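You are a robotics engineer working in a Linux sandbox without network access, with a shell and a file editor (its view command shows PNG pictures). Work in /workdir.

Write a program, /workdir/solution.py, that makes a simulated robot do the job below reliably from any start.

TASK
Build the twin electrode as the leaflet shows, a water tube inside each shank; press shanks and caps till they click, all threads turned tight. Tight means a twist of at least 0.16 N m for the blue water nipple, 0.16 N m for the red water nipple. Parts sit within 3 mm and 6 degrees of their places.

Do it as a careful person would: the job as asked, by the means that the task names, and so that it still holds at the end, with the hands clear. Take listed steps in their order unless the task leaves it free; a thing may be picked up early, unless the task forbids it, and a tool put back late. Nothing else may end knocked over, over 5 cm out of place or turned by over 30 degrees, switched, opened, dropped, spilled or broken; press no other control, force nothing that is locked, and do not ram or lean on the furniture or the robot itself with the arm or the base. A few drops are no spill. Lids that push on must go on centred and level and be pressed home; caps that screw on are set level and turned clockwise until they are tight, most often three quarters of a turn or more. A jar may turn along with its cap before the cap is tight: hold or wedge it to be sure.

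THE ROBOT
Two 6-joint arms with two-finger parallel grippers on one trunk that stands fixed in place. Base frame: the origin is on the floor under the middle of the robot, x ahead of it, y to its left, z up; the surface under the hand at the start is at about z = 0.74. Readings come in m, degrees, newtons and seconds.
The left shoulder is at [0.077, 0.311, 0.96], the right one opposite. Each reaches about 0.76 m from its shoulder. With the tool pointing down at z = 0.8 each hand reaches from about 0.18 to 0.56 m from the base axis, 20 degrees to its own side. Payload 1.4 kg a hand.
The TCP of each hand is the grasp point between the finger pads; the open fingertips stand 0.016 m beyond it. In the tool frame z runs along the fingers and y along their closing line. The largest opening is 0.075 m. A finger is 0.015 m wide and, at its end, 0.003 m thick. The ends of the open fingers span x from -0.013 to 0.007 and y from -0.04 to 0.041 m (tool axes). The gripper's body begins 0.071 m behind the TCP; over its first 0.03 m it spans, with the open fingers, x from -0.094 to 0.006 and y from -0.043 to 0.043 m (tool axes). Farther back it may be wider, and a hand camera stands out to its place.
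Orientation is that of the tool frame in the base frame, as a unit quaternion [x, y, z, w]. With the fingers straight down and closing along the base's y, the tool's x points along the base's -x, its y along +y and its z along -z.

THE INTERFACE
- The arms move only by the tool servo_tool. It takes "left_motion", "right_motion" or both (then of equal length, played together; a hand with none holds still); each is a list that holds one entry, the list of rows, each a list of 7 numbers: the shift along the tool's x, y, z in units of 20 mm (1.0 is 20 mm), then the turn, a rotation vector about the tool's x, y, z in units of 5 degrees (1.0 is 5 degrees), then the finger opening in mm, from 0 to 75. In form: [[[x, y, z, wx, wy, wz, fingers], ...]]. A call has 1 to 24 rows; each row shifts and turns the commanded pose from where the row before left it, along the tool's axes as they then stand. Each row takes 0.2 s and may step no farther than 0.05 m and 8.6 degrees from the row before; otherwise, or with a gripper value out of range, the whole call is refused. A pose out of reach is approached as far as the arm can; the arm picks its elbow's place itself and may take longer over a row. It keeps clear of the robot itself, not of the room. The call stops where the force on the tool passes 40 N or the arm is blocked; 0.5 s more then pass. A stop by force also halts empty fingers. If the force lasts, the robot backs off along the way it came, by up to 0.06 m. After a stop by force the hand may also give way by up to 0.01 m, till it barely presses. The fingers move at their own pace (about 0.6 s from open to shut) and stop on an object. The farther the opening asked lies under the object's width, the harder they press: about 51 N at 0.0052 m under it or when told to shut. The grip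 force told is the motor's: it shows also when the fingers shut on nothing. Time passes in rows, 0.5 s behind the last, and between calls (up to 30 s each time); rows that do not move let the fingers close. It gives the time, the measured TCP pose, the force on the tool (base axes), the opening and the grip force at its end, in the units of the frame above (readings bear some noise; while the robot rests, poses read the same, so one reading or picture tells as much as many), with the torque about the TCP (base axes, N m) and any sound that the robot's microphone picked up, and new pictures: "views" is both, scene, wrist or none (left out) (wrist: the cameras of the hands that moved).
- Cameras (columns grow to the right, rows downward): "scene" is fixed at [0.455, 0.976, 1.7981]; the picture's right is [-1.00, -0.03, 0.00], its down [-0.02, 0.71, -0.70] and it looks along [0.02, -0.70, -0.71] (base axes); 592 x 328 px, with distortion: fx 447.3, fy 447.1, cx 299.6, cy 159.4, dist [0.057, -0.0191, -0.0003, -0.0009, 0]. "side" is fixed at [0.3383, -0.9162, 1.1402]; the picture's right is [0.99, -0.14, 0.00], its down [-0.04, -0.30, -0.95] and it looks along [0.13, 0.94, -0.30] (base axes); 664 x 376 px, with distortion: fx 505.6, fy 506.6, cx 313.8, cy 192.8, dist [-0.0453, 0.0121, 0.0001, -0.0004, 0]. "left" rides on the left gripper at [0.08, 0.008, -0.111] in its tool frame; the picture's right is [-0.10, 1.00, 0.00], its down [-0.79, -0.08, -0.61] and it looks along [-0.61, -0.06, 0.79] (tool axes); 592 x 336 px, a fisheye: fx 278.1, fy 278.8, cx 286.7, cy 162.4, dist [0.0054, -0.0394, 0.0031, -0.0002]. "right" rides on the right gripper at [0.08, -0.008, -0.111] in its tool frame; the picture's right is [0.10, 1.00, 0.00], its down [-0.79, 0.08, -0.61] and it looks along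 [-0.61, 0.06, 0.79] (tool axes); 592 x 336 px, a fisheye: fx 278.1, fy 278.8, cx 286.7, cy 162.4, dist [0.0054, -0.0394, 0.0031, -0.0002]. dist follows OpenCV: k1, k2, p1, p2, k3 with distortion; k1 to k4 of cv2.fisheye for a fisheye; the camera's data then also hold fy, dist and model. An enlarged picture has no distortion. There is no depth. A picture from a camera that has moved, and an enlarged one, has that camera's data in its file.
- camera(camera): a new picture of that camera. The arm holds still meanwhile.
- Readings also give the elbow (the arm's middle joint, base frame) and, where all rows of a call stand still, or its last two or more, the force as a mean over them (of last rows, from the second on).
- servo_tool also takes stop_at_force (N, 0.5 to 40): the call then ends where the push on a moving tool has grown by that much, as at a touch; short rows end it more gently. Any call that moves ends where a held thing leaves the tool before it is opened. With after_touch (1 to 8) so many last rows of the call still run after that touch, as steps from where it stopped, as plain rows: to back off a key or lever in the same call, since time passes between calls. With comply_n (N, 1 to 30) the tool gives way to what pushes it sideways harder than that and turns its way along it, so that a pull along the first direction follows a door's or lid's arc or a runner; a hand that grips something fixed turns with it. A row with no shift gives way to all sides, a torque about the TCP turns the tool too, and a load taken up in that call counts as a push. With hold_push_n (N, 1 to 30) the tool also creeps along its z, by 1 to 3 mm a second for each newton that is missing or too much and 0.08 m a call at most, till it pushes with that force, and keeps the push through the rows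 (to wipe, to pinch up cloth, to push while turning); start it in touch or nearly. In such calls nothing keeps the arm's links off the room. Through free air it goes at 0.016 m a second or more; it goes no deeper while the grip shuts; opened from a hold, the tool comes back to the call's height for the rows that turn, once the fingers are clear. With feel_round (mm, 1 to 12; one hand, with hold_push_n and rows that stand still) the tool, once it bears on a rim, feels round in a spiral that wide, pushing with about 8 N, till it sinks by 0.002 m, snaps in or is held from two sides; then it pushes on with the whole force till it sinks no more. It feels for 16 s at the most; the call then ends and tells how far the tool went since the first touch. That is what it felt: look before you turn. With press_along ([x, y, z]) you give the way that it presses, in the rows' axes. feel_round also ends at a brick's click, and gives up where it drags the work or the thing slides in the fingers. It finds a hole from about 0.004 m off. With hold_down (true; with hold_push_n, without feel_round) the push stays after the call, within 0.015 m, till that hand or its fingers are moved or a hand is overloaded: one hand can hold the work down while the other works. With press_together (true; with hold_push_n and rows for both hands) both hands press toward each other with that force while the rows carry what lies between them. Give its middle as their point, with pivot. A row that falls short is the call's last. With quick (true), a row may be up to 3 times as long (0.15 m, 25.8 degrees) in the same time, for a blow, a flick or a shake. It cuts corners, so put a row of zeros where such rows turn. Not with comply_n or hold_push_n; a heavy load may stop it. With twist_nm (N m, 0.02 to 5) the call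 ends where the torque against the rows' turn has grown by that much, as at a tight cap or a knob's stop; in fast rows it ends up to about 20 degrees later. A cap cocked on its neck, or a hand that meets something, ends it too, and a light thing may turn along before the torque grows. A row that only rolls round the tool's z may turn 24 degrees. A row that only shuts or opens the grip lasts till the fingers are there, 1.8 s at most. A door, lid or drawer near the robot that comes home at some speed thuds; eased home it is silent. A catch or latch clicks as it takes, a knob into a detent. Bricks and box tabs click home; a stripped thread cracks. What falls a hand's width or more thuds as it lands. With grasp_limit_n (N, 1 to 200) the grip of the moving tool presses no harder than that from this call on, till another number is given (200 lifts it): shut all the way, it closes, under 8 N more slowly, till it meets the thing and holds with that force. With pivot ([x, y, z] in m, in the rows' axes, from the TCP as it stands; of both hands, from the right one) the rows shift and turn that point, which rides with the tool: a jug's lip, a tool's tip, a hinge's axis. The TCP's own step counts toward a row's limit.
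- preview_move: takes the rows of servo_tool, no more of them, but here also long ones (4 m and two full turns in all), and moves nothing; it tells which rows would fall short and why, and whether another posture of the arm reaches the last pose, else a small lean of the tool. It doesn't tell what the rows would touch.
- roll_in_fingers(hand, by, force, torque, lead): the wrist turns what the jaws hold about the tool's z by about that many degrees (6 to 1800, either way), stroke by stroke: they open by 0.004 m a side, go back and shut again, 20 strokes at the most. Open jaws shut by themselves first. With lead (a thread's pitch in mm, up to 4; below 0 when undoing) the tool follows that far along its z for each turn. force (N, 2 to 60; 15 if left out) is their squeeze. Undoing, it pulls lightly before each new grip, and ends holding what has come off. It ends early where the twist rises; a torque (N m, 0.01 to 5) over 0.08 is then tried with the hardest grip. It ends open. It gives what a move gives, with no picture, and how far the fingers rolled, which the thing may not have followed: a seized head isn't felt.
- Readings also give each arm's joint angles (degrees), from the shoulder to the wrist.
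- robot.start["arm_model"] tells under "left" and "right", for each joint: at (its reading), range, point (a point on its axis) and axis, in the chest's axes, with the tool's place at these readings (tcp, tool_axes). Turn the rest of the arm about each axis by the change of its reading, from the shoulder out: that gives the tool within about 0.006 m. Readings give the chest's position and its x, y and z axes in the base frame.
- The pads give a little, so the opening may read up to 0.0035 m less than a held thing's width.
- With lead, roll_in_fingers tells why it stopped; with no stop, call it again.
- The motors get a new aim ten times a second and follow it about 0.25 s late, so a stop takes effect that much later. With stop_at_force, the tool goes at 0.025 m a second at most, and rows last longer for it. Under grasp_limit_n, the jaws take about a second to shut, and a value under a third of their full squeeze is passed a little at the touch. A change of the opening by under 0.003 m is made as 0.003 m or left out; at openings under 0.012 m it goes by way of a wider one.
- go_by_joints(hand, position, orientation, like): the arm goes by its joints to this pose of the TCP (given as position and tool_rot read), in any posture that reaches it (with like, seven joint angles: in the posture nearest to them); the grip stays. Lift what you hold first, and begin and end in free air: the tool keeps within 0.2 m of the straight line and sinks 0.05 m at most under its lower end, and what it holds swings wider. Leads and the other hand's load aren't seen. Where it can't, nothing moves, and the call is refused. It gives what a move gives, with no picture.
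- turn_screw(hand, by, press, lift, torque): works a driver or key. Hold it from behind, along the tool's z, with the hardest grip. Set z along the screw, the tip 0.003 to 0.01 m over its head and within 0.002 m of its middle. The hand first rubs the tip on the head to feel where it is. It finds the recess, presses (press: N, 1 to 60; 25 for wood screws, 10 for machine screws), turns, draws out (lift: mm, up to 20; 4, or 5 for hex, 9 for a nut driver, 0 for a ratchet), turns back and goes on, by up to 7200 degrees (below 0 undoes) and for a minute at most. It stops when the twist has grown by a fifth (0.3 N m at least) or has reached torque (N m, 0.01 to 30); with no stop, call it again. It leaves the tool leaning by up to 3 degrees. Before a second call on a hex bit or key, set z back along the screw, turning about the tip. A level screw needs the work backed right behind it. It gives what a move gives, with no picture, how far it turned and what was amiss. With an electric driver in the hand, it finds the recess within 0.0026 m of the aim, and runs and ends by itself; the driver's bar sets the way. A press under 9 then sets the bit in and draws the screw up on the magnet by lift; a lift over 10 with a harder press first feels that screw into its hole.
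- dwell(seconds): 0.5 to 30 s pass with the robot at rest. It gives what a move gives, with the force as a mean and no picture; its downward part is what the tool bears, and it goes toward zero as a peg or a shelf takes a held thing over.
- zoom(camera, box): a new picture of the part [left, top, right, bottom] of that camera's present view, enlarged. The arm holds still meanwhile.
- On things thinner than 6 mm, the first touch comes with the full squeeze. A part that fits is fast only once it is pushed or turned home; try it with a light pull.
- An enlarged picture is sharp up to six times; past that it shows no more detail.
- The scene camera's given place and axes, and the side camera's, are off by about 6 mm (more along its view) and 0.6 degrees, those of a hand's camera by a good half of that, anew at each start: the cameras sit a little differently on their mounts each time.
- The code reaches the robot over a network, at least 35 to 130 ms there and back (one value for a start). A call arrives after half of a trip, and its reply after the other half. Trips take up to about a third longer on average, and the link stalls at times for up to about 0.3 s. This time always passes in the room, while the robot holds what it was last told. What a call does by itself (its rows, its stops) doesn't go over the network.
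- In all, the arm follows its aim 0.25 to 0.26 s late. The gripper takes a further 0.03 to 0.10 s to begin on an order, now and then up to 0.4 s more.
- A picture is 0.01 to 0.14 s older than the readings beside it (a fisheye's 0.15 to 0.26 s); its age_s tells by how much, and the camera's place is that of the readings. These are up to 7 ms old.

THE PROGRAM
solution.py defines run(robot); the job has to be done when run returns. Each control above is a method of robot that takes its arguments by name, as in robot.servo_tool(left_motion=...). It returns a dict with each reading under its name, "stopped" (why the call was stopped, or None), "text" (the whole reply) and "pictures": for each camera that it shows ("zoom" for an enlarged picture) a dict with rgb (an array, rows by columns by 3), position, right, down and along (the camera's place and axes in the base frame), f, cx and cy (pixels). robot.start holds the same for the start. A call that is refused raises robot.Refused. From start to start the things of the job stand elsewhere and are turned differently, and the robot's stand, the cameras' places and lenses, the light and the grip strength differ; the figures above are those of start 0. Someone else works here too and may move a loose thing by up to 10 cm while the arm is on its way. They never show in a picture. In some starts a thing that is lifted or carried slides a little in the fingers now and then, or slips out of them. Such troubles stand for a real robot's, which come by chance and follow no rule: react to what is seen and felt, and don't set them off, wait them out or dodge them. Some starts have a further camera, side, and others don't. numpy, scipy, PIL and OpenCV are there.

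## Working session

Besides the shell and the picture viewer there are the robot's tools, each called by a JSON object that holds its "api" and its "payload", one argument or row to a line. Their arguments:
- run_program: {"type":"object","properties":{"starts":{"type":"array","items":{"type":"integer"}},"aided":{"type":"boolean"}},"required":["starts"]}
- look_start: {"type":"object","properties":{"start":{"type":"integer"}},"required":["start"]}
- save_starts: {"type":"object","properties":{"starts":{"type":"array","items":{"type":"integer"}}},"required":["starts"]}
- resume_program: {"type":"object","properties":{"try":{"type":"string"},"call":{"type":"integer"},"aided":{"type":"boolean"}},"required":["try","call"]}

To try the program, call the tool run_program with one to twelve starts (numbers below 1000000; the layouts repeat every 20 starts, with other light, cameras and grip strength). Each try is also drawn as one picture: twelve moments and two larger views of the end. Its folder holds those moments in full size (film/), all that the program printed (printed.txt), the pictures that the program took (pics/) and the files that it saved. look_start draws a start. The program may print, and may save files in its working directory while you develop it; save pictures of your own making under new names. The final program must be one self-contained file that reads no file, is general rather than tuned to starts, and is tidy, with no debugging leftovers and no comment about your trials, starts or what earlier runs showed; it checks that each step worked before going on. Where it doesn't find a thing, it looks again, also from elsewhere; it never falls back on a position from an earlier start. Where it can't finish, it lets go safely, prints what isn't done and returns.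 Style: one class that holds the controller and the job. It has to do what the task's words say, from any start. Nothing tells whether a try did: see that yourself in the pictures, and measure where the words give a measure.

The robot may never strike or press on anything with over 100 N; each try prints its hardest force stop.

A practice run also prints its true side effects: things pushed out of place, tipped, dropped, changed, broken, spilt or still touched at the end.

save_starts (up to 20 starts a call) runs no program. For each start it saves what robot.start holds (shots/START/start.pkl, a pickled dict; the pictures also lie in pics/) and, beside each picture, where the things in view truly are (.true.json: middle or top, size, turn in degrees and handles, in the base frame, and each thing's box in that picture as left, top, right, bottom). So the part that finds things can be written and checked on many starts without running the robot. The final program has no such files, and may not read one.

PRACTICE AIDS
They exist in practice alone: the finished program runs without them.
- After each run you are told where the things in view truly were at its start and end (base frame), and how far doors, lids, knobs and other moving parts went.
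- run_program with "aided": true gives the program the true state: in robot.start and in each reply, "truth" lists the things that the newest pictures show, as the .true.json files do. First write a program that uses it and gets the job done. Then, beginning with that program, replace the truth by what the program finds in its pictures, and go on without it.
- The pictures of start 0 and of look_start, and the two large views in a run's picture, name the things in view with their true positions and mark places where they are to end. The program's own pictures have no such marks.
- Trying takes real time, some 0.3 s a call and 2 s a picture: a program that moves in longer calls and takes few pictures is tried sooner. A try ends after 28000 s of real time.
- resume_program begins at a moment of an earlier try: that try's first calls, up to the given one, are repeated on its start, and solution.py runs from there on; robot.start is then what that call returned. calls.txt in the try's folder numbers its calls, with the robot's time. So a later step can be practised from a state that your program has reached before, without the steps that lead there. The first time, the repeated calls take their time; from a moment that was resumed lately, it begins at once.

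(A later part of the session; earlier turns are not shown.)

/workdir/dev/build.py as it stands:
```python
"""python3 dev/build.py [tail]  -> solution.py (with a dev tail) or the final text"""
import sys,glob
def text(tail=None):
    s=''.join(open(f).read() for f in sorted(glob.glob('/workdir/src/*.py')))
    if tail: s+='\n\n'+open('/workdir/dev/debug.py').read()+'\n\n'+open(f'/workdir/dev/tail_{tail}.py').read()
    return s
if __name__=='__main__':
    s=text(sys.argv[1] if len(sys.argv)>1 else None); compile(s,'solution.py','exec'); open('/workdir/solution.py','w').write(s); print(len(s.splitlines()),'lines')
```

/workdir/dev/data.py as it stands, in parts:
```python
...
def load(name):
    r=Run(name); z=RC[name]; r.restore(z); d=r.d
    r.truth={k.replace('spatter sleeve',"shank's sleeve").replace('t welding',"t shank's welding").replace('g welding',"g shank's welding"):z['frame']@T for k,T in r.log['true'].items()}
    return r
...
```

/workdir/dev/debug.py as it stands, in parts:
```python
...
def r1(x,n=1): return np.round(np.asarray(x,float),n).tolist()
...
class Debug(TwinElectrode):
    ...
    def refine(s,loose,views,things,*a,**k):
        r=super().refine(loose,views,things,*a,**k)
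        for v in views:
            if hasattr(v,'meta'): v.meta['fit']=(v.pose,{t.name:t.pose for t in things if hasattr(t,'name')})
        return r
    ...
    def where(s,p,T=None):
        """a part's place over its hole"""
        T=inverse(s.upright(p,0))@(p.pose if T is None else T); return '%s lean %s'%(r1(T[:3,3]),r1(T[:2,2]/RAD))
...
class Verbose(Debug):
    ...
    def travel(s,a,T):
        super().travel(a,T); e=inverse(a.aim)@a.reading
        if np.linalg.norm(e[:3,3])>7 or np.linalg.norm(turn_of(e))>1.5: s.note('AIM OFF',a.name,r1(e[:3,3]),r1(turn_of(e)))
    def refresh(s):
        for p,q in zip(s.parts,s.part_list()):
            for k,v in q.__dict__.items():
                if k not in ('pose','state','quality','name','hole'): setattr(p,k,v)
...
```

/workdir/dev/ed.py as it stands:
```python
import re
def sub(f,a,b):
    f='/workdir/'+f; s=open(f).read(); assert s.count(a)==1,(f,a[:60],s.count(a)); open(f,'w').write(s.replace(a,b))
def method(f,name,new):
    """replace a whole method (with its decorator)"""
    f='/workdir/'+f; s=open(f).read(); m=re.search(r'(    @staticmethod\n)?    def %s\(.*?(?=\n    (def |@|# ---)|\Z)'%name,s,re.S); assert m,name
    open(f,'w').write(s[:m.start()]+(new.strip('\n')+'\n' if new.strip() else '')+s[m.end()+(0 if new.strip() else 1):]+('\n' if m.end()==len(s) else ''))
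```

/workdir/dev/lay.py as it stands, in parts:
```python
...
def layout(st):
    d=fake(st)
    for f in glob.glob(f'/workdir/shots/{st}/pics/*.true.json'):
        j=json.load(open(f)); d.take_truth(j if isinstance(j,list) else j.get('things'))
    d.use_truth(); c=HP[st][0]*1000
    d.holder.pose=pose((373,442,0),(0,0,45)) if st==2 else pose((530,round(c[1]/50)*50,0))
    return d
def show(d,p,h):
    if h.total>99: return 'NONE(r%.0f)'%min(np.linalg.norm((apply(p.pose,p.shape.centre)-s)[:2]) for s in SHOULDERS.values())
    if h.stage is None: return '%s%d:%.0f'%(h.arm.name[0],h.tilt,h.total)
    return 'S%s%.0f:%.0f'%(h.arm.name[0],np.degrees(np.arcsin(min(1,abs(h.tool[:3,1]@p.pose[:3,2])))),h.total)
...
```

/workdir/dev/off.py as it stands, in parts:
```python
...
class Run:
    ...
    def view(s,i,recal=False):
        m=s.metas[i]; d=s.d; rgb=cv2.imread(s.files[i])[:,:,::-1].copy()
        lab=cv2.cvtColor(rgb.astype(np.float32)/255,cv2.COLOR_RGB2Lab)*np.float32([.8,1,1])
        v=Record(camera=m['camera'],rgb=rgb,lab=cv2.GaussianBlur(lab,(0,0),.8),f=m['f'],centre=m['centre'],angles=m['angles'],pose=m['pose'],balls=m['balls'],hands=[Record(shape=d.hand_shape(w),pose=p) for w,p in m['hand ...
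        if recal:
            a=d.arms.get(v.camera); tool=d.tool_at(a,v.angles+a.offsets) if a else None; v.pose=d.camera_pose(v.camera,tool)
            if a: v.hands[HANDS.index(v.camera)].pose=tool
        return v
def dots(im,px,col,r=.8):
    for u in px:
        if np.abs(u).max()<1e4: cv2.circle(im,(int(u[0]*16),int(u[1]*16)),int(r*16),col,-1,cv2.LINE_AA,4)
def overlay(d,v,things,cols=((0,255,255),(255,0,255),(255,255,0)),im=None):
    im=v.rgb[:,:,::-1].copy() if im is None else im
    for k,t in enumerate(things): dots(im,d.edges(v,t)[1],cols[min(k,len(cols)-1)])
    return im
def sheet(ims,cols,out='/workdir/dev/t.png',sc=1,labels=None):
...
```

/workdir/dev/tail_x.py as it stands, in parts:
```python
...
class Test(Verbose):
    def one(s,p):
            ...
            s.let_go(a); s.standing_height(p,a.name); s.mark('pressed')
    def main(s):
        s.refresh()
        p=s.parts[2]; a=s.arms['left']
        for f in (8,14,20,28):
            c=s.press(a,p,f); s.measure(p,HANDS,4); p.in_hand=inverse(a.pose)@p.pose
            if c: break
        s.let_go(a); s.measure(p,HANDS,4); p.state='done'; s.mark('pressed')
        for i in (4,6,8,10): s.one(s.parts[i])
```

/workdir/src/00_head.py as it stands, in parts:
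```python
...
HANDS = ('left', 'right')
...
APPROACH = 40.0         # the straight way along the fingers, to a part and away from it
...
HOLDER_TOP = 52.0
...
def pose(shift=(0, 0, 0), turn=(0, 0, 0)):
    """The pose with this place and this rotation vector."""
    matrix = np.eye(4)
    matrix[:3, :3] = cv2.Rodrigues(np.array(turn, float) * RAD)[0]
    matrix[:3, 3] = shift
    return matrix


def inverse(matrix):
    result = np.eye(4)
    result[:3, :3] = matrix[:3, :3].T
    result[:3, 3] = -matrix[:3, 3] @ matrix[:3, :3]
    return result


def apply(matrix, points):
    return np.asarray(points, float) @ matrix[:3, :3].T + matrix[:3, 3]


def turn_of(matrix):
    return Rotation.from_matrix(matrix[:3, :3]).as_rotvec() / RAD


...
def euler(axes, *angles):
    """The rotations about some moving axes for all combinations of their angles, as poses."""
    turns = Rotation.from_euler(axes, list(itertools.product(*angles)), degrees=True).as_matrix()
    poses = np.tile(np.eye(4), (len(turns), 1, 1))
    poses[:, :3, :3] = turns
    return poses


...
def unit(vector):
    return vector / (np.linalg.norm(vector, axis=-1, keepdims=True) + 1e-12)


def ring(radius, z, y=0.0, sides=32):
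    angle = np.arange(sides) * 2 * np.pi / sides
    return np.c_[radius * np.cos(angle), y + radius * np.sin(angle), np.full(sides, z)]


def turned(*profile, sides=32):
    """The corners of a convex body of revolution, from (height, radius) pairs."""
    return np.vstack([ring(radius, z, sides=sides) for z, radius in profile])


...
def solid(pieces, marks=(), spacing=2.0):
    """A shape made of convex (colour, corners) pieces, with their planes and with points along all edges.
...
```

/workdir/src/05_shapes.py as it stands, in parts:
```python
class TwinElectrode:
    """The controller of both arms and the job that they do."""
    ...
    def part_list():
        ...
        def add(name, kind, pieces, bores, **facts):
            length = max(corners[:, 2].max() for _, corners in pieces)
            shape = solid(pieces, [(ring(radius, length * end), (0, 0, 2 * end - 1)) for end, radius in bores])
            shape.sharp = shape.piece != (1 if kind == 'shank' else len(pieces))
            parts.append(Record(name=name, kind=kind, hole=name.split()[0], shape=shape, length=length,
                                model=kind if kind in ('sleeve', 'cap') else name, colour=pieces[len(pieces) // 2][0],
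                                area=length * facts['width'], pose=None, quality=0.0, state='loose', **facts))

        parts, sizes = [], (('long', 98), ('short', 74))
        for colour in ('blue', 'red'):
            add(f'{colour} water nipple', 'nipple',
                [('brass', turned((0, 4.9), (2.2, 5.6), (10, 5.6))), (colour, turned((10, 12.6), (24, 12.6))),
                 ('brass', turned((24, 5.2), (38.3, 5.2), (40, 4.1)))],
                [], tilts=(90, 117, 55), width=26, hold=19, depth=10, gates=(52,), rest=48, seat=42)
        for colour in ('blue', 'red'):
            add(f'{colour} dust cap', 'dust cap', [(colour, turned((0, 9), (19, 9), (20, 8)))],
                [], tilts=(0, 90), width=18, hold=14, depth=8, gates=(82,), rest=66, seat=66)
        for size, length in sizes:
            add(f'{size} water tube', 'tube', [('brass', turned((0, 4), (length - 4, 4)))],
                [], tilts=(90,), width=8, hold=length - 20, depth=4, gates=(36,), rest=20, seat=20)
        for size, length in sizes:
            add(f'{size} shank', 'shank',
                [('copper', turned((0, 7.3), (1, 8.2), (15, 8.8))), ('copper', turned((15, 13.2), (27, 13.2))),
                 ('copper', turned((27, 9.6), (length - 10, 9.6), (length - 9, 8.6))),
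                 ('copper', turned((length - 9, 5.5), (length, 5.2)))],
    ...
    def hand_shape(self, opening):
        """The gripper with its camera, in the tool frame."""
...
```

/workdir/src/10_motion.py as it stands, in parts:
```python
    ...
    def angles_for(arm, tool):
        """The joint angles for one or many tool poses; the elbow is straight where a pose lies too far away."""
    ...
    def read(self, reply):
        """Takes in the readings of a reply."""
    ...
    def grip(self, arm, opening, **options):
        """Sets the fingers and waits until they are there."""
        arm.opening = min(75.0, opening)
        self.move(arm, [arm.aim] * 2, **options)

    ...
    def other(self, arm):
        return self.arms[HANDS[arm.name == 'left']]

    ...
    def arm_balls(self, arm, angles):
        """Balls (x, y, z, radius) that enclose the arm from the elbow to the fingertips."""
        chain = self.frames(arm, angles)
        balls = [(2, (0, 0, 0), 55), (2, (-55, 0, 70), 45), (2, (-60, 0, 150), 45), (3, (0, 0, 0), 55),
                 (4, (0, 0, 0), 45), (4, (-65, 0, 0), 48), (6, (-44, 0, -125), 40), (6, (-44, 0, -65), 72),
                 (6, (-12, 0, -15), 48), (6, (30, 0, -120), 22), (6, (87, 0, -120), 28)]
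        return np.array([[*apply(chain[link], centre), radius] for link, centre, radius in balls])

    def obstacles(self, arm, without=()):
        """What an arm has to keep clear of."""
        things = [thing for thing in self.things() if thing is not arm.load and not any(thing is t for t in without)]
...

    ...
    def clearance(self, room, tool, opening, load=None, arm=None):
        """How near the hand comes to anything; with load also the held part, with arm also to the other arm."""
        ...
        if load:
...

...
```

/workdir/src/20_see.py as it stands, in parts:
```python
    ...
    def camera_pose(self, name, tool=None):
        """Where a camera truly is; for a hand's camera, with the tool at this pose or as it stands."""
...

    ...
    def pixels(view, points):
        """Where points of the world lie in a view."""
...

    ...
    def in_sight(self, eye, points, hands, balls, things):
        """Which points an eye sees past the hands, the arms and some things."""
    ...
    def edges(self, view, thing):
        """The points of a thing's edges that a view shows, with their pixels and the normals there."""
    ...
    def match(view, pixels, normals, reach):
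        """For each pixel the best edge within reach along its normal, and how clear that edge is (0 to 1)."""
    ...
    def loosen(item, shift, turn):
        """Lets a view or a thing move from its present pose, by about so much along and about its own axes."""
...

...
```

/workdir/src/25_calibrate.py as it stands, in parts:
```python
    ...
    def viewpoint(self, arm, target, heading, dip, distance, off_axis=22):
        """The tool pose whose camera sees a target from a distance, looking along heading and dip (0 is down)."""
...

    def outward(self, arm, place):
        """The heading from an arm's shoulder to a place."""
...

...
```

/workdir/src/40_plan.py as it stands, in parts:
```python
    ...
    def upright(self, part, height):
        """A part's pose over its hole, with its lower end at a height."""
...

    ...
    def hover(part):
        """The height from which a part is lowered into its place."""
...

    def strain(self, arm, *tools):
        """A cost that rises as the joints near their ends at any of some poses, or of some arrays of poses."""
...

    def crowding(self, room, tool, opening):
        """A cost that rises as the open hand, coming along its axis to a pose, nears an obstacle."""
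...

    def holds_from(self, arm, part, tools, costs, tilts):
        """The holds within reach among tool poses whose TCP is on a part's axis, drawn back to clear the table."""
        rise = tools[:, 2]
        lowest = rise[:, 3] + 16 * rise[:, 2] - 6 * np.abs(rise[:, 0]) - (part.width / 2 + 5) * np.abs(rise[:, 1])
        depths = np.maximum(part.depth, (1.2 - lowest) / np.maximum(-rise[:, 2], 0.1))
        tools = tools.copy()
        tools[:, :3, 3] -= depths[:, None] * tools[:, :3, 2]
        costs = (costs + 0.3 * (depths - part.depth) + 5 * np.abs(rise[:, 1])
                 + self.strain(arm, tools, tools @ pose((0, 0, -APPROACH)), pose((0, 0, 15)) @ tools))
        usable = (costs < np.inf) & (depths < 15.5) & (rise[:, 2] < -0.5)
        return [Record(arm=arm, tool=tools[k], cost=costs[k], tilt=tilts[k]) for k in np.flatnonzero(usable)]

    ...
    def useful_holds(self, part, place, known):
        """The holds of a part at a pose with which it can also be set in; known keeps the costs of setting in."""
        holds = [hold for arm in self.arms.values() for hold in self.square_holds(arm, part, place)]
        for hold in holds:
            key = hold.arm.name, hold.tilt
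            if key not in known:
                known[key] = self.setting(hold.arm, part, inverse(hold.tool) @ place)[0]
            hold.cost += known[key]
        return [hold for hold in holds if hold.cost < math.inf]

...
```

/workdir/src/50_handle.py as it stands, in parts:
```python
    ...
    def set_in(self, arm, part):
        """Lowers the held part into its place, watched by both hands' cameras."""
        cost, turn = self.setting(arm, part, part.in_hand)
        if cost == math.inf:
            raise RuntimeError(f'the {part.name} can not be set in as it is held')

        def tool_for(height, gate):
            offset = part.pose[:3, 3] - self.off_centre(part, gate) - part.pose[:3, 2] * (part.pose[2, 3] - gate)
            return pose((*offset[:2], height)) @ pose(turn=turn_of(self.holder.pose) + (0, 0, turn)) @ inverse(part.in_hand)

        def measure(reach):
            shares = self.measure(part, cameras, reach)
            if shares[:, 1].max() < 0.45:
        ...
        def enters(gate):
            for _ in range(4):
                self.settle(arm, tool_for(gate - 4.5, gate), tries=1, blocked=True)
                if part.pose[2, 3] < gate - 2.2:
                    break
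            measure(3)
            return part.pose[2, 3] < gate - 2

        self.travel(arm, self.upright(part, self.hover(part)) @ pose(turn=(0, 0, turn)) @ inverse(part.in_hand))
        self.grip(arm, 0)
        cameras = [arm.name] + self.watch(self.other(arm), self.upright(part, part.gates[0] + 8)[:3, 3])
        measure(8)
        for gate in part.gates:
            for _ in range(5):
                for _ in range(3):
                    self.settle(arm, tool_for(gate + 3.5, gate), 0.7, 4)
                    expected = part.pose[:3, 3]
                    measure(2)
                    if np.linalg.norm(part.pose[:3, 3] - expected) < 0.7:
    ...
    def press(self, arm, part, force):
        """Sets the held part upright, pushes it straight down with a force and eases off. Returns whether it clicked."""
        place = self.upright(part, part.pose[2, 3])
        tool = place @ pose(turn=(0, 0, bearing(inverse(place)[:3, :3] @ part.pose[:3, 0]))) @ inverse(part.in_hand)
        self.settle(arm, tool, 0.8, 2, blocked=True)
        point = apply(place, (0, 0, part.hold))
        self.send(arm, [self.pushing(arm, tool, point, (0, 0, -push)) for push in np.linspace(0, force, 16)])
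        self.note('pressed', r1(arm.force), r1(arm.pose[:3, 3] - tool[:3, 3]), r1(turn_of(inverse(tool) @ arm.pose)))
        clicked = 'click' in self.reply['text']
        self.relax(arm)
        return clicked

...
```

```bash
cd /workdir; cat > dev/e.py <<'E'
from ed import *
f='src/40_plan.py'
method(f,'setting','''
    def watching(self, arm, part, tools):
        """The best tool pose for the other hand's camera while an arm holds a part at some tool poses, with its cost."""
        other, (hover, *gates, rest) = self.other(arm), tools
        balls = [self.arm_balls(arm, self.angles_for(arm, tool)) for tool in tools]
        room, things = self.obstacles(other, [part]), [thing for thing in self.things() if thing is not part]
        room.balls = np.vstack(balls)
        heights = np.maximum(part.gates, HOLDER_TOP + 5)
        target = self.upright(part, heights.mean() + 8)[:3, 3]
        points = [apply(self.upright(part, height), turned((-4, 14), (4, 14), (12, 14), (22, 14), sides=8))
                  for height in heights]
        first, options = unit(target - self.camera_pose(arm.name, gates[0])[:3, 3]), []
        for turn, dip, distance in itertools.product(range(-105, 106, 15), (48, 61, 74), (220, 270, 330, 400, 480, 570)):
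            tool = self.viewpoint(other, target, self.outward(other, target) + turn, dip, distance, 20)
            eye = self.camera_pose(other.name, tool)[:3, 3]
            options.append((self.strain(other, tool) + distance / 150 + 6 * (unit(target - eye) @ first) ** 2, tool, eye))
        best = Record(cost=14.0, tool=None)
        for cost, tool, eye in sorted(options, key=lambda option: option[0]):
            for held, near, rim in zip(gates, balls[1:], points):
                if cost < best.cost:
                    hand = Record(shape=self.hand_shape(part.width), pose=held)
                    cost += 14 / len(gates) * (1 - self.in_sight(eye, rim, [hand], near[:6], things).mean())
            if cost < best.cost and self.clearance(room, tool, 75, arm=other) > 25:
                best = Record(cost=cost, tool=tool)
        return best

    def setting(self, arm, part, in_hand, watched=False):
        """The best way to set in a part that is held like this: its cost, the part's turn and the watcher's pose."""
        room, turns = self.obstacles(arm, [part]), np.arange(0, 360, 10)
        heights = self.hover(part), *np.add(part.gates, 3), part.seat + 6 * (part.kind == 'nipple')
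        tools = np.array([self.upright(part, height) @ euler('ZY', turns, [0]) @ inverse(in_hand) for height in heights])
        costs, best = self.strain(arm, *tools, tools[-1] @ pose((0, 0, -APPROACH))), Record(cost=math.inf)
        for k in np.argsort(costs):
            cost = costs[k] + 2.5 * watched
            if cost + 0.5 < best.cost:
                cost += max(self.crowding(room, tool, part.width + 10) for tool in tools[:, k])
            if cost < best.cost:
                watcher = self.watching(arm, part, tools[:, k]) if watched else Record(cost=0.0, tool=None)
                if cost + max(watcher.cost - 2.5, 0) < best.cost:
                    best = Record(cost=cost + max(watcher.cost - 2.5, 0), turn=turns[k], watcher=watcher)
        return best
''')
sub(f,"inverse(hold.tool) @ place)[0]","inverse(hold.tool) @ place).cost")
sub(f,"            cost = costs[k] + 2.5 * watched\n            if cost + 0.5 < best.cost:\n                cost += max(self.crowding(room, tool, part.width + 10) for tool in tools[:, k])\n",
"            if costs[k] + 0.5 >= best.cost:\n                break\n            cost = costs[k] + max(self.crowding(room, tool, part.width + 10) for tool in tools[:, k])\n")
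sub(f,"other, (hover, *gates, rest) = self.other(arm), tools","other, gates = self.other(arm), tools[1:-1]")
E
python3 dev/e.py
cat > dev/lay2.py <<'E'
from lay import *
def plan(st):
    d=layout(st); out=[]; t0=time.time()
    for p in d.parts:
        h=d.plan(p); txt=show(d,p,h)
        if h.total<99 and h.stage is None:
            ih=inverse(h.tool)@p.pose; t=time.time(); b=d.setting(h.arm,p,ih,True); txt+='/%.0f(%.0fs)'%(b.watcher.cost,time.time()-t)
        out.append(txt); p.pose=d.upright(p,p.seat); p.state='home'
    return '%2d %s  %.0fs'%(st,' '.join(out),time.time()-t0)
if __name__=='__main__':
    import multiprocessing as mp
    for l in mp.Pool(2).imap(plan,[int(a) for a in sys.argv[1:]] or range(20)): print(l,flush=True)
E
export OMP_NUM_THREADS=1 OPENBLAS_NUM_THREADS=1; cd dev; python3 lay2.py 0 1 2 3 4 5
```

```text
 0 l57:6/8(2s) r-50:6/4(0s) l18:4/7(2s) r18:5/7(3s) l34:3/3(0s) r34:3/3(2s) l-50:8/2(0s) Sr0:4 l34:4/7(2s) r34:4/7(3s) l63:9/7(2s) r-50:8/5(0s)  28s
 1 l-42:6/4(0s) r-42:6/4(0s) l18:4/7(3s) r34:5/7(2s) l26:3/3(0s) l34:4/3(1s) NONE(r574) Sr36:8 l34:4/7(2s) r42:4/7(2s) Sl24:5 r-50:11/4(0s)  28s
 2 l-58:7/9(0s) l70:12/7(0s) l0:5/7(2s) l18:4/7(2s) l26:3/3(0s) l26:3/3(1s) Sl0:8 Sl0:3 l18:4/8(2s) l18:4/7(2s) l57:6/8(1s) l-50:7/14(0s)  23s
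 3 r70:10/8(1s) l63:5/8(2s) l18:4/7(2s) l18:4/7(2s) l34:3/3(0s) r48:4/3(1s) Sl0:3 r57:5/3(2s) l26:4/7(2s) r48:4/8(1s) Sl0:3 r90:11/8(3s)  31s
 4 Sl0:3 r-42:6/4(0s) l34:5/6(2s) r34:5/7(2s) l26:3/3(0s) r48:4/3(1s) Sl24:5 r57:6/3(1s) l34:4/7(2s) l34:4/7(2s) Sl36:7 l70:6/7(2s)  28smultiprocessing.pool.RemoteTraceback: 
"""
Traceback (most recent call last):
  File "/workdir/dev/lay2.py", line 7, in plan
    ih=inverse(h.tool)@p.pose; t=time.time(); b=d.setting(h.arm,p,ih,True); txt+='/%.0f(%.0fs)'%(b.watcher.cost,time.time()-t)
                                                                                                 ^^^^^^^^^
AttributeError: 'types.SimpleNamespace' object has no attribute 'watcher'
"""

The above exception was the direct cause of the following exception:

Traceback (most recent call last):
  File "/workdir/dev/lay2.py", line 12, in <module>
    for l in mp.Pool(2).imap(plan,[int(a) for a in sys.argv[1:]] or range(20)): print(l,flush=True)
             ~~~~~~~~~~~~~~~^^^^^^^^^^^^^^^^^^^^^^^^^^^^^^^^^^^^^^^^^^^^^^^^^^
AttributeError: 'types.SimpleNamespace' object has no attribute 'watcher'
```

```bash
cd /workdir; cat > dev/e.py <<'E'
from ed import *
f='src/40_plan.py'
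method(f,'crowding','''
    def crowding(self, room, tool, opening, least=1):
        """A cost that rises as the open hand, coming along its axis to a pose, nears an obstacle."""
        gap = self.clearance(room, tool, opening)
        if gap > least:
            gap = min(gap + 2, *(self.clearance(room, tool @ pose((0, 0, -back)), opening) for back in (18, APPROACH)))
        return 8 / gap if gap > 1 else 16 - 8 * gap if gap > least else math.inf
''')
sub(f,"max(self.crowding(room, tool, part.width + 10) for tool in tools[:, k])","max(self.crowding(room, tool, part.width + 10, 1 - 4 * watched) for tool in tools[:, k])")
sub(f,"            key = hold.arm.name, hold.tilt\n","            key = hold.arm.name, hold.tilt, round(hold.depth / 2)\n")
sub(f,"cost=costs[k], tilt=tilts[k]) for k in np.flatnonzero(usable)]","cost=costs[k], tilt=tilts[k], depth=depths[k])\n                for k in np.flatnonzero(usable)]")
f='src/50_handle.py'
method(f,'watch','''
    def watch(self, arm, watcher):
        """Posts the other hand where it sees an arm's work. Returns the cameras that are to watch."""
        other, cameras = self.other(arm), [arm.name]
        if watcher.tool is not None:
            other.opening = 75.0
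            self.travel(other, watcher.tool)
            self.grip(other, 75)
            cameras.append(other.name)
        return cameras + [name for name in self.cameras if name not in HANDS and watcher.cost > 10]
''')
sub(f,'''        cost, turn = self.setting(arm, part, part.in_hand)
        if cost == math.inf:
''','''        setting = self.setting(arm, part, part.in_hand, True)
        if setting.cost == math.inf:
''')
sub(f,"            return pose((*offset[:2], height)) @ pose(turn=turn_of(self.holder.pose) + (0, 0, turn)) @ inverse(part.in_hand)",
"            return pose((*offset[:2], height), turn_of(self.holder.pose) + (0, 0, setting.turn)) @ inverse(part.in_hand)")
sub(f,"@ pose(turn=(0, 0, turn)) @ inverse(part.in_hand))","@ pose(turn=(0, 0, setting.turn)) @ inverse(part.in_hand))")
sub(f,"[arm.name] + self.watch(self.other(arm), self.upright(part, part.gates[0] + 8)[:3, 3])","self.watch(arm, setting.watcher)")
sub(f,"clicked = 'click' in self.reply['text']","clicked = any(sound in self.reply['text'] for sound in ('click', 'snap'))")
sub('src/05_shapes.py',"rest=66, seat=66","rest=78, seat=66")
E
python3 dev/e.py
sed -i "s/^SAVED=.*/SAVED=('019_start0',278)/" dev/tail_x.py
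python3 - <<'E'
s=open('/workdir/dev/tail_x.py').read(); s=s[:s.index('    def main')]+'''    def main(s):
        s.refresh()
        for i in (6,8,10): s.one(s.parts[i])
'''
open('/workdir/dev/tail_x.py','w').write(s)
E
python3 dev/build.py x
```

```text
1478 lines
```

{"api": "resume_program", "payload": {
  "try": "019_start0",
  "call": 278,
  "aided": true
}}

```text
start 0: the program ran to its end; ended at 578 s after 67 calls; force stops 0; side effects: none; picture: runs/020_start0/film.png
truly, at the start (base frame, m): long water tube middle [0.417, 0.211, 0.791], turned -100.0 degrees; spatter sleeve middle [0.367, 0.345, 0.752], turned -39.0 degrees; short water tube middle [0.601, -0.274, 0.779], turned -83.0 degrees; spatter sleeve middle [0.44, -0.18, 0.752], turned -46.0 degrees; long shank middle [0.651, 0.148, 0.752], turned 164.0 degrees; welding cap middle [0.633, 0.402, 0.748], turned 121.0 degrees; blue water nipple middle [0.567, 0.334, 0.753], turned -104.0 degrees; blue dust cap middle [0.498, 0.275, 0.75], turned -81.0 degrees; short shank middle [0.517, -0.164, 0.752], turned 148.0 degrees; welding cap middle [0.556, -0.353, 0.748], turned -149.0 degrees; red water nipple middle [0.669, -0.158, 0.753], turned -173.0 degrees; red dust cap middle [0.346, -0.24, 0.75], turned -51.0 degrees; long shank block middle [0.417, 0.211, 0.75], turned -100.0 degrees
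truly, at the end (base frame, m): long water tube middle [0.525, 0.033, 0.807], turned -60.0 degrees; spatter sleeve middle [0.367, 0.345, 0.752], turned -39.0 degrees; short water tube middle [0.601, -0.274, 0.779], turned -83.0 degrees; spatter sleeve middle [0.44, -0.18, 0.752], turned -46.0 degrees; long shank middle [0.525, 0.033, 0.828], turned -151.0 degrees; welding cap middle [0.633, 0.402, 0.748], turned 121.0 degrees; blue water nipple middle [0.525, 0.09, 0.802], turned 173.0 degrees; blue dust cap middle [0.525, 0.09, 0.816], turned -109.0 degrees; short shank middle [0.517, -0.164, 0.752], turned 148.0 degrees; welding cap middle [0.556, -0.353, 0.748], turned -149.0 degrees; red water nipple middle [0.669, -0.158, 0.753], turned -173.0 degrees; red dust cap middle [0.346, -0.24, 0.75], turned -51.0 degrees; long shank block middle [0.418, 0.211, 0.75], turned -100.0 degrees; short shank block middle [0.601, -0.274, 0.75], turned -83.0 degrees; leaflet middle [0.844, 0.047, 0.873], turned -87.0 degrees
t):
  File "solution.py", line 1442, in run
    try: d.main()
         ~~~~~~^^
  File "solution.py", line 1478, in main
    for i in (6,8,10): s.one(s.parts[i])
                       ~~~~~^^^^^^^^^^^^
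  File "solution.py", line 1471, in one
    a=s.regrip(p)
  File "solution.py", line 1286, in regrip
    self.travel(hold.arm, hold.tool @ pose((0, 0, -APPROACH)))
    ~~~~~~~~~~~^^^^^^^^^^^^^^^^^^^^^^^^^^^^^^^^^^^^^^^^^^^^^^^
  File "solution.py", line 1450, in travel
    super().travel(a,T); e=inverse(a.aim)@a.reading
    ~~~~~~~~~~~~~~^^^^^
  File "solution.py", line 416, in travel
    raise RuntimeError(f'the {arm.name} arm finds no free way')
RuntimeError: the left arm finds no free way

real 102 s, cpu 7 s, sim 578 s, calls 345, pics 25
```

```bash
cd /workdir; cut -c1-220 runs/020_start0/notes.txt
```

```text
[278 t475] PLAN long shank left -50 37.2 7.4 False
[281 t479] last look True [-0.2, -0.5, 1.6, 0.2, -0.2, -0.0]
[286 t490] closed long shank width 20.0 in hand [-34.7, -0.0, 40.1] [0.76, 0.0, -0.65]
[290 t502] AIM OFF left [-11.1, -3.7, 3.5] [-0.2, -1.9, -0.5]
[295 t507] shank was [-6.8, -0.9, 119.0]  is [-6.6, -0.2, 113.6] lean [1.6, 1.6] base [-0.1, 0.3, 20.4] lean [0.1, -0.1] [87.0, 96.0, 55.0, 89.0, 0.0, 87.0] true [-6.0, -0.0, 114.0] tilt 2 F [1.0, -0.0, -1.0]
[301 t516] shank was [-2.7, 0.8, 109.1]  is [-3.0, 0.1, 108.6] lean [1.1, 0.5] base [0.0, 0.3, 20.4] lean [-1.1, 0.5] [87.0, 95.0, 57.0, 94.0, 0.0, 100.0] true [-3.0, -1.0, 110.0] tilt 1 F [-1.0, 0.0, -3.0]
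[305 t522] shank was [-2.2, 1.4, 117.1]  is [-2.1, 1.5, 116.7] lean [0.1, -0.5] base [0.2, 0.3, 20.3] lean [0.0, -0.2] [87.0, 96.0, 51.0, 90.0, 11.0, 87.0] true [-3.0, -0.0, 118.0] tilt 1 F [1.0, -1.0, -2.0]
[308 t524] shank was [-0.3, -0.6, 111.6]  is [-0.6, -1.0, 112.1] lean [0.2, 0.4] base [0.2, 0.3, 20.3] lean [0.1, -0.2] [87.0, 95.0, 52.0, 95.0, 1.0, 98.0] true [-1.0, -2.0, 113.0] tilt 1 F [-1.0, 2.0, -2.0]
[314 t534] shank was [-0.1, 0.2, 118.1]  is [0.9, 1.4, 118.5] lean [-1.0, -1.5] base [0.2, 0.1, 20.2] lean [0.1, 0.0] [87.0, 96.0, 53.0, 92.0, 59.0, 77.0] true [-1.0, -0.0, 119.0] tilt 1 F [-3.0, 4.0, -2.0]
[320 t543] shank was [0.5, 0.3, 118.3]  is [-0.4, -1.3, 117.8] lean [0.7, 1.0] base [0.1, -0.0, 20.1] lean [0.3, 0.2] [80.0, 97.0, 50.0, 93.0, 0.0, 75.0] true [-1.0, -1.0, 119.0] tilt 0 F [1.0, -1.0, -2.0]
[325 t550] shank was [0.6, 0.1, 117.6]  is [0.9, 1.0, 117.6] lean [-0.5, -0.8] base [0.0, -0.0, 20.0] lean [0.3, 0.3] [81.0, 96.0, 55.0, 87.0, 32.0, 76.0] true [-0.0, -0.0, 118.0] tilt 1 F [1.0, -2.0, -3.0]
[328 t553] shank was [1.0, 0.4, 110.3]  is [0.4, -0.2, 110.4] lean [0.5, 0.9] base [0.1, -0.0, 20.0] lean [0.4, 0.4] [81.0, 95.0, 52.0, 88.0, 0.0, 100.0] true [-0.0, -0.0, 111.0] tilt 0 F [-0.0, -2.0, -3.0]
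[332 t560] shank was [0.0, -0.1, 54.6]  is [0.2, 0.0, 54.9] lean [0.0, -0.3] base [0.1, -0.0, 20.0] lean [0.4, 0.4] [82.0, 88.0, 58.0, 93.0, 0.0, 0.0] true [-0.0, -0.0, 55.0] tilt 1 F [1.0, -1.0, -2.0]
[336 t565] shank was [-1.2, 0.1, 47.9]  is [-2.1, -2.0, 47.0] lean [1.2, 1.1] base [0.1, -0.0, 20.0] lean [0.4, 0.4] [80.0, 89.0, 52.0, 91.0, 0.0, 0.0] true [-1.0, -0.0, 48.0] tilt 1 F [-0.0, -0.0, -2.0]
[340 t570] shank was [-0.1, -1.5, 37.4]  is [0.1, 0.1, 37.2] lean [-1.0, -0.4] base [0.1, -0.0, 20.0] lean [0.4, 0.4] [90.0, 90.0, 50.0, 81.0, 0.0, 0.0] true [-1.0, -1.0, 39.0] tilt 2 F [-0.0, 0.0, -0.0]
[340 t570] MARK in
[344 t574] shank was [0.1, 0.1, 37.2]  is [0.8, 1.3, 36.9] lean [-0.6, -1.4] base [0.1, -0.0, 20.0] lean [0.4, 0.4] [84.0, 88.0, 67.0, 81.0, 0.0, 0.0] true [-0.0, -0.0, 39.0] tilt 0 F [2.0, -0.0, -2.0]
[344 t574] MARK released
[345 t578] Traceback (most recent call last):
  File "solution.py", line 1442, in run
    try: d.main()
         ~~~~~~^^
  File "solution.py", line 1478, in main
    for i in (6,8,10): s.one(s.parts[i])
                       ~~~~~^^^^^^^^^^^^
  File "solution.py", line 1471, in one
    a=s.regrip(p)
  File "solution.py", line 1286, in regrip
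    self.travel(hold.arm, hold.tool @ pose((0, 0, -APPROACH)))
    ~~~~~~~~~~~^^^^^^^^^^^^^^^^^^^^^^^^^^^^^^^^^^^^^^^^^^^^^^^
  File "solution.py", line 1450, in travel
    super().travel(a,T); e=inverse(a.aim)@a.reading
    ~~~~~~~~~~~~~~^^^^^
  File "solution.py", line 416, in travel
    raise RuntimeError(f'the {arm.name} arm finds no free way')
RuntimeError: the left arm finds no free way
```

```bash
cd /workdir; NOGUESS=1 SIZE=480 python3 dev/pv.py 020_start0 313 314 335 336 343 344
```

```text
(no output)
```

View /workdir/dev/t.png

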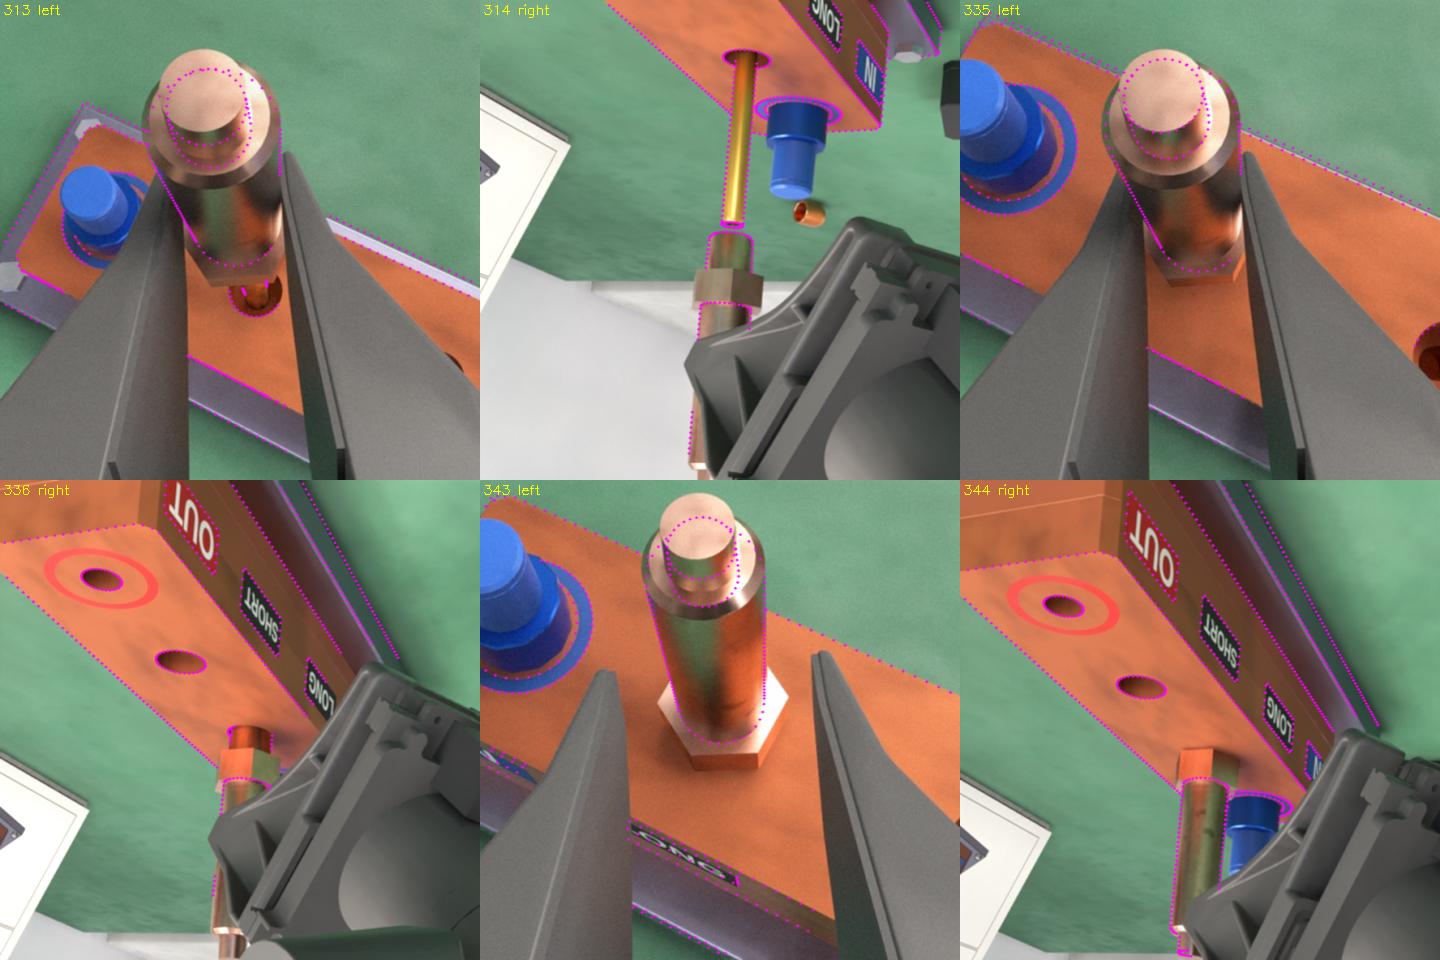

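```bash
cd /workdir; export OMP_NUM_THREADS=1 OPENBLAS_NUM_THREADS=1; grep -h -A12 '"long shank"' shots/0/pics/*scene.true.json | tr -d ' \n' | cut -c1-300; echo; cat > dev/sgeo.py <<'E'
from off import *
r=Run('020_start0'); d=r.d; ns=[m['n'] for m in r.metas]
def shape(g):
    L,c0,c1,sh,ch,rb,rt0,rt1,rf0,rf1=g
    pieces=[('copper', turned((0, rf0-.9), (1, rf0), (c0, rf1))), ('copper', turned((c0, 13.2), (c1, 13.2))),
                 ('copper', turned((c1, rb), (sh-ch, rb), (sh, rb-ch))),
                 ('copper', turned((sh, rt0), (L, rt1)))]
    s=solid(pieces,spacing=1); s.sharp=s.piece!=1; return s
pairs=[(313,314),(324,325),(335,336),(343,344),(300,301)]
V={n:r.view(ns.index(n)) for p in pairs for n in p}
P=d.parts[6]
def run(g,show=False):
    tot=0; ims=[]
    for pr in pairs:
        vs=[V[n] for n in pr]; m=vs[0].meta
        for p in d.parts: p.state,p.pose=m['parts'][p.name]
        for v in vs: v.pose=v.meta['fit'][0]
        P.pose=m['fit'][1][P.name]; P.shape=shape(g)
        loose=[d.loosen(v,1.5,.3) for v in vs]+[d.loosen(P,3,(5,5,.01))]
        sh=TwinElectrode.refine(d,loose,vs,[d.holder,P],(16,10,6,4,3,2))
        for v in vs:
            pts,px,nn=d.edges(v,P); t,w=d.match(v,px,nn,4); e=np.abs(((t-px)*nn).sum(1)); tot+=(w*np.exp(-(e/1.5)**2)).mean()
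        if show: print(d.where(P),r1(sh.T.ravel(),2)); ims+=[overlay(d,v,[P],cols=((255,0,255),)) for v in vs]
    if show: sheet(ims[:8],4,sc=.6)
    return tot
g=np.array([100,15,27,91,1,9.6,5.5,5.2,8.2,8.8]); best=run(g)
for step in (1,.5,.25):
    for i in range(len(g)):
        if i==1: continue
        for sg in (1,-1):
            while True:
                h=g.copy(); h[i]+=sg*step*(1 if i<4 else .4); b=run(h)
                if b>best: best,g=b,h
                else: break
    print(g,best,flush=True)
run(g,True)
E
cd dev; time python3 sgeo.py
```

```text
{"time_s":0.0,"things":[{"name":"longwatertube","centre":[0.417,0.211,0.791],"size":[0.008,0.008,0.094],"yaw":-100.0,"tilt":0,"foot_top_z":[0.744,0.838],"box":[319,209,323,228]},{"name":"spattersleeve","centre":[0.367,0.345,0.752],"size":[0.03,0.028,0.024],"yaw":-39.0,"tilt":0,"foot_top_z":[0.74,0.7

[102.   15.   27.   91.    1.    9.6   5.5   5.6   8.2   8.8] 6.545064023658698
[102.   15.   27.   90.5   1.   10.    5.1   5.6   8.4   8.8] 7.168426540854081
[101.2  15.   27.2  90.5   1.   10.    5.1   5.6   8.3   8.8] 7.48683168571148
[1.0, 1.4, 118.4] lean [-1.0, -1.0] [0.99, 0.96, 0.78, 0.91]
[0.9, 0.9, 117.6] lean [-0.6, -0.3] [0.99, 0.96, 0.79, 0.86]
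[-2.3, -2.8, 47.1] lean [0.8, 1.3] [0.82, 0.89, 0.72, 0.92]
[1.0, 1.0, 36.5] lean [-0.3, -0.4] [0.91, 0.87, 0.85, 0.91]
[-2.8, 0.3, 108.7] lean [0.2, -0.4] [0.89, 0.95, 0.77, 0.92]
real	0m46.037s
user	0m45.940s
sys	0m0.088s
```

View /workdir/dev/t.png

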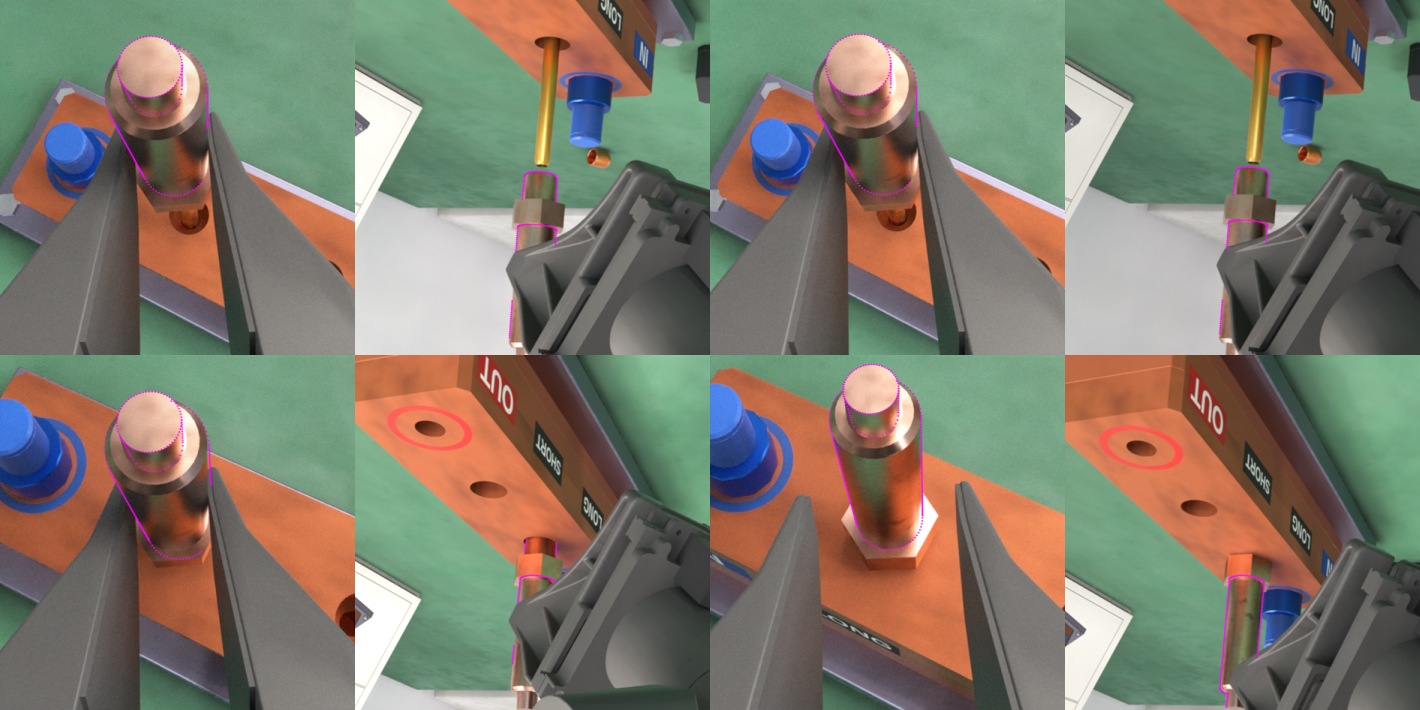

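```bash
cd /workdir; python3 - <<'E'
import json,glob,pickle
for f in glob.glob('shots/0/pics/*scene.true.json'):
    for t in json.load(open(f))['things']: print(t['name'],t['size'],t['tilt'],t['foot_top_z'])
z=pickle.load(open('runs/020_start0/log.pkl','rb'))
import numpy as np
for m in z['metas']:
    if m['n'] in (313,314,335,336,343,344): print(m['n'],np.round(m['true']['long shank'][0][:3,3],1),m['true']['long shank'][1],np.round((np.linalg.inv(m['pose'])@m['fit'][0])[:3,3],1), np.round(m['fit'][0][:3,3]-m['holder'][:3,3]))
E
```

```text
long water tube [0.008, 0.008, 0.094] 0 [0.744, 0.838]
spatter sleeve [0.03, 0.028, 0.024] 0 [0.74, 0.764]
short water tube [0.008, 0.008, 0.07] 0 [0.744, 0.814]
spatter sleeve [0.03, 0.028, 0.024] 0 [0.74, 0.764]
long shank [0.025, 0.029, 0.098] 92 [0.737, 0.766]
welding cap [0.016, 0.016, 0.02] 90 [0.74, 0.756]
blue water nipple [0.026, 0.026, 0.04] 90 [0.74, 0.766]
blue dust cap [0.018, 0.018, 0.02] 0 [0.74, 0.76]
short shank [0.025, 0.029, 0.074] 94 [0.737, 0.767]
welding cap [0.016, 0.016, 0.02] 90 [0.74, 0.756]
red water nipple [0.026, 0.026, 0.04] 90 [0.74, 0.766]
red dust cap [0.018, 0.018, 0.02] 0 [0.74, 0.76]
long shank block [0.05, 0.15, 0.021] 0 [0.74, 0.761]
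313 [524.7  33.4 119. ] 313 [1.5 1.5 0.7] [-30.   6. 307.]
314 [524.7  33.4 119. ] 314 [-0.6 -0.4 -1.1] [-192. -389.  228.]
335 [524.7  33.4  48. ] 335 [2.  2.3 0.8] [-30.   6. 237.]
336 [524.7  33.4  48. ] 336 [-0.6 -0.4 -1.9] [-191. -390.  228.]
343 [525.  33.  39.] 343 [2.5 0.6 0.8] [-60. -11. 264.]
344 [525.  33.  39.] 344 [-0.2 -1.3 -1.6] [-192. -389.  227.]
```

```bash
cd /workdir; python3 - <<'E'
import cv2,glob,pickle,os,numpy as np
z=pickle.load(open('runs/020_start0/log.pkl','rb')); ns=[m['n'] for m in z['metas']]
fs=sorted(glob.glob('runs/020_start0/pics/*_zoom.png'),key=lambda f:int(os.path.basename(f).split('_')[0]))[-len(ns):]
a=cv2.imread(fs[ns.index(344)]); b=cv2.imread(fs[ns.index(314)]); c=cv2.imread(fs[ns.index(336)]); print(a.shape)
o=np.hstack([cv2.resize(x,None,fx=3,fy=3,interpolation=cv2.INTER_CUBIC) for x in (a[272:592,240:380],b[272:592,240:380],c[272:592,240:380])])
cv2.imwrite('dev/t.png',o)
E
```

```text
(592, 592, 3)
```

View /workdir/dev/t.png

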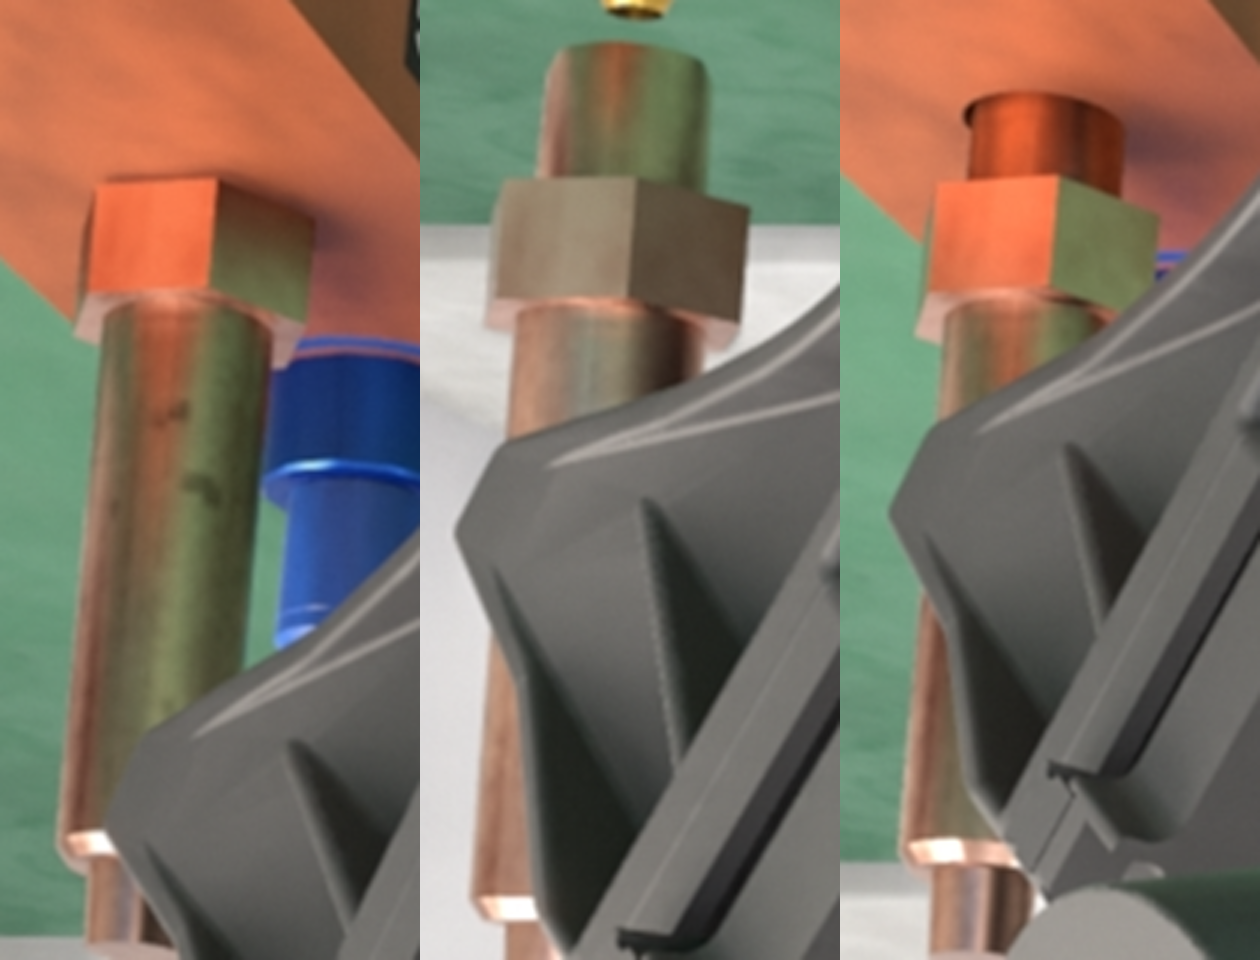

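```bash
cd /workdir; export OMP_NUM_THREADS=1 OPENBLAS_NUM_THREADS=1; cat > dev/sgeo.py <<'E'
from off import *
r=Run('020_start0'); d=r.d; ns=[m['n'] for m in r.metas]
v=r.view(ns.index(344)); v.pose=v.meta['fit'][0]; m=v.meta
for p in d.parts: p.state,p.pose=m['parts'][p.name]
P=d.parts[6]; P.pose=d.upright(P,39); ims=[]
for n in (344,343):
    v=r.view(ns.index(n)); v.pose=v.meta['fit'][0]
    d.parts[0].shape.sharp[:]=True
    print(TwinElectrode.refine(d,[d.loosen(v,3,.6)],[v],[d.holder,d.parts[0],d.parts[2]],(16,10,6,4,3,2)), r1((inverse(v.meta['pose'])@v.pose)[:3,3]),r1(turn_of(inverse(v.meta['pose'])@v.pose),2))
    k=3 if n==344 else 1.62; x0,y0,w,h=(240,272,140,320) if n==344 else (0,0,592,592)
    im=cv2.resize(v.rgb[y0:y0+h,x0:x0+w,::-1],None,fx=k,fy=k,interpolation=cv2.INTER_CUBIC)[:959]
    def draw(pts,c): dots(im,(d.pixels(v,apply(P.pose,pts))-(x0,y0)+.5)*k-.5,c,1)
    hexa=lambda z,yaw:np.concatenate([np.linspace(a,b,10) for a,b in zip(ring(14.4,z,sides=6),np.roll(ring(14.4,z,sides=6),1,0))])@pose(turn=(0,0,yaw))[:3,:3].T
    for z in (14,26): draw(hexa(z,-151+30),(255,0,255))
    for z,rr in ((26,10),(86,10),(88,8),(88,5.3),(98,5.3)): draw(ring(rr,z),(255,255,0))
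    for t in (d.holder,d.parts[0],d.parts[2]): dots(im,(d.edges(v,t)[1]-(x0,y0)+.5)*k-.5,(0,255,255),1)
    ims.append(im)
cv2.imwrite('t.png',np.hstack(ims))
E
cd dev; python3 sgeo.py
```

```text
[[0.9 1.  0.7]] [-0.4, -0.3, -2.1] [-0.06, -0.1, -0.09]
[[0.9 1.  0.9]] [2.1, 3.4, 1.5] [0.72, -0.35, -0.48]
```

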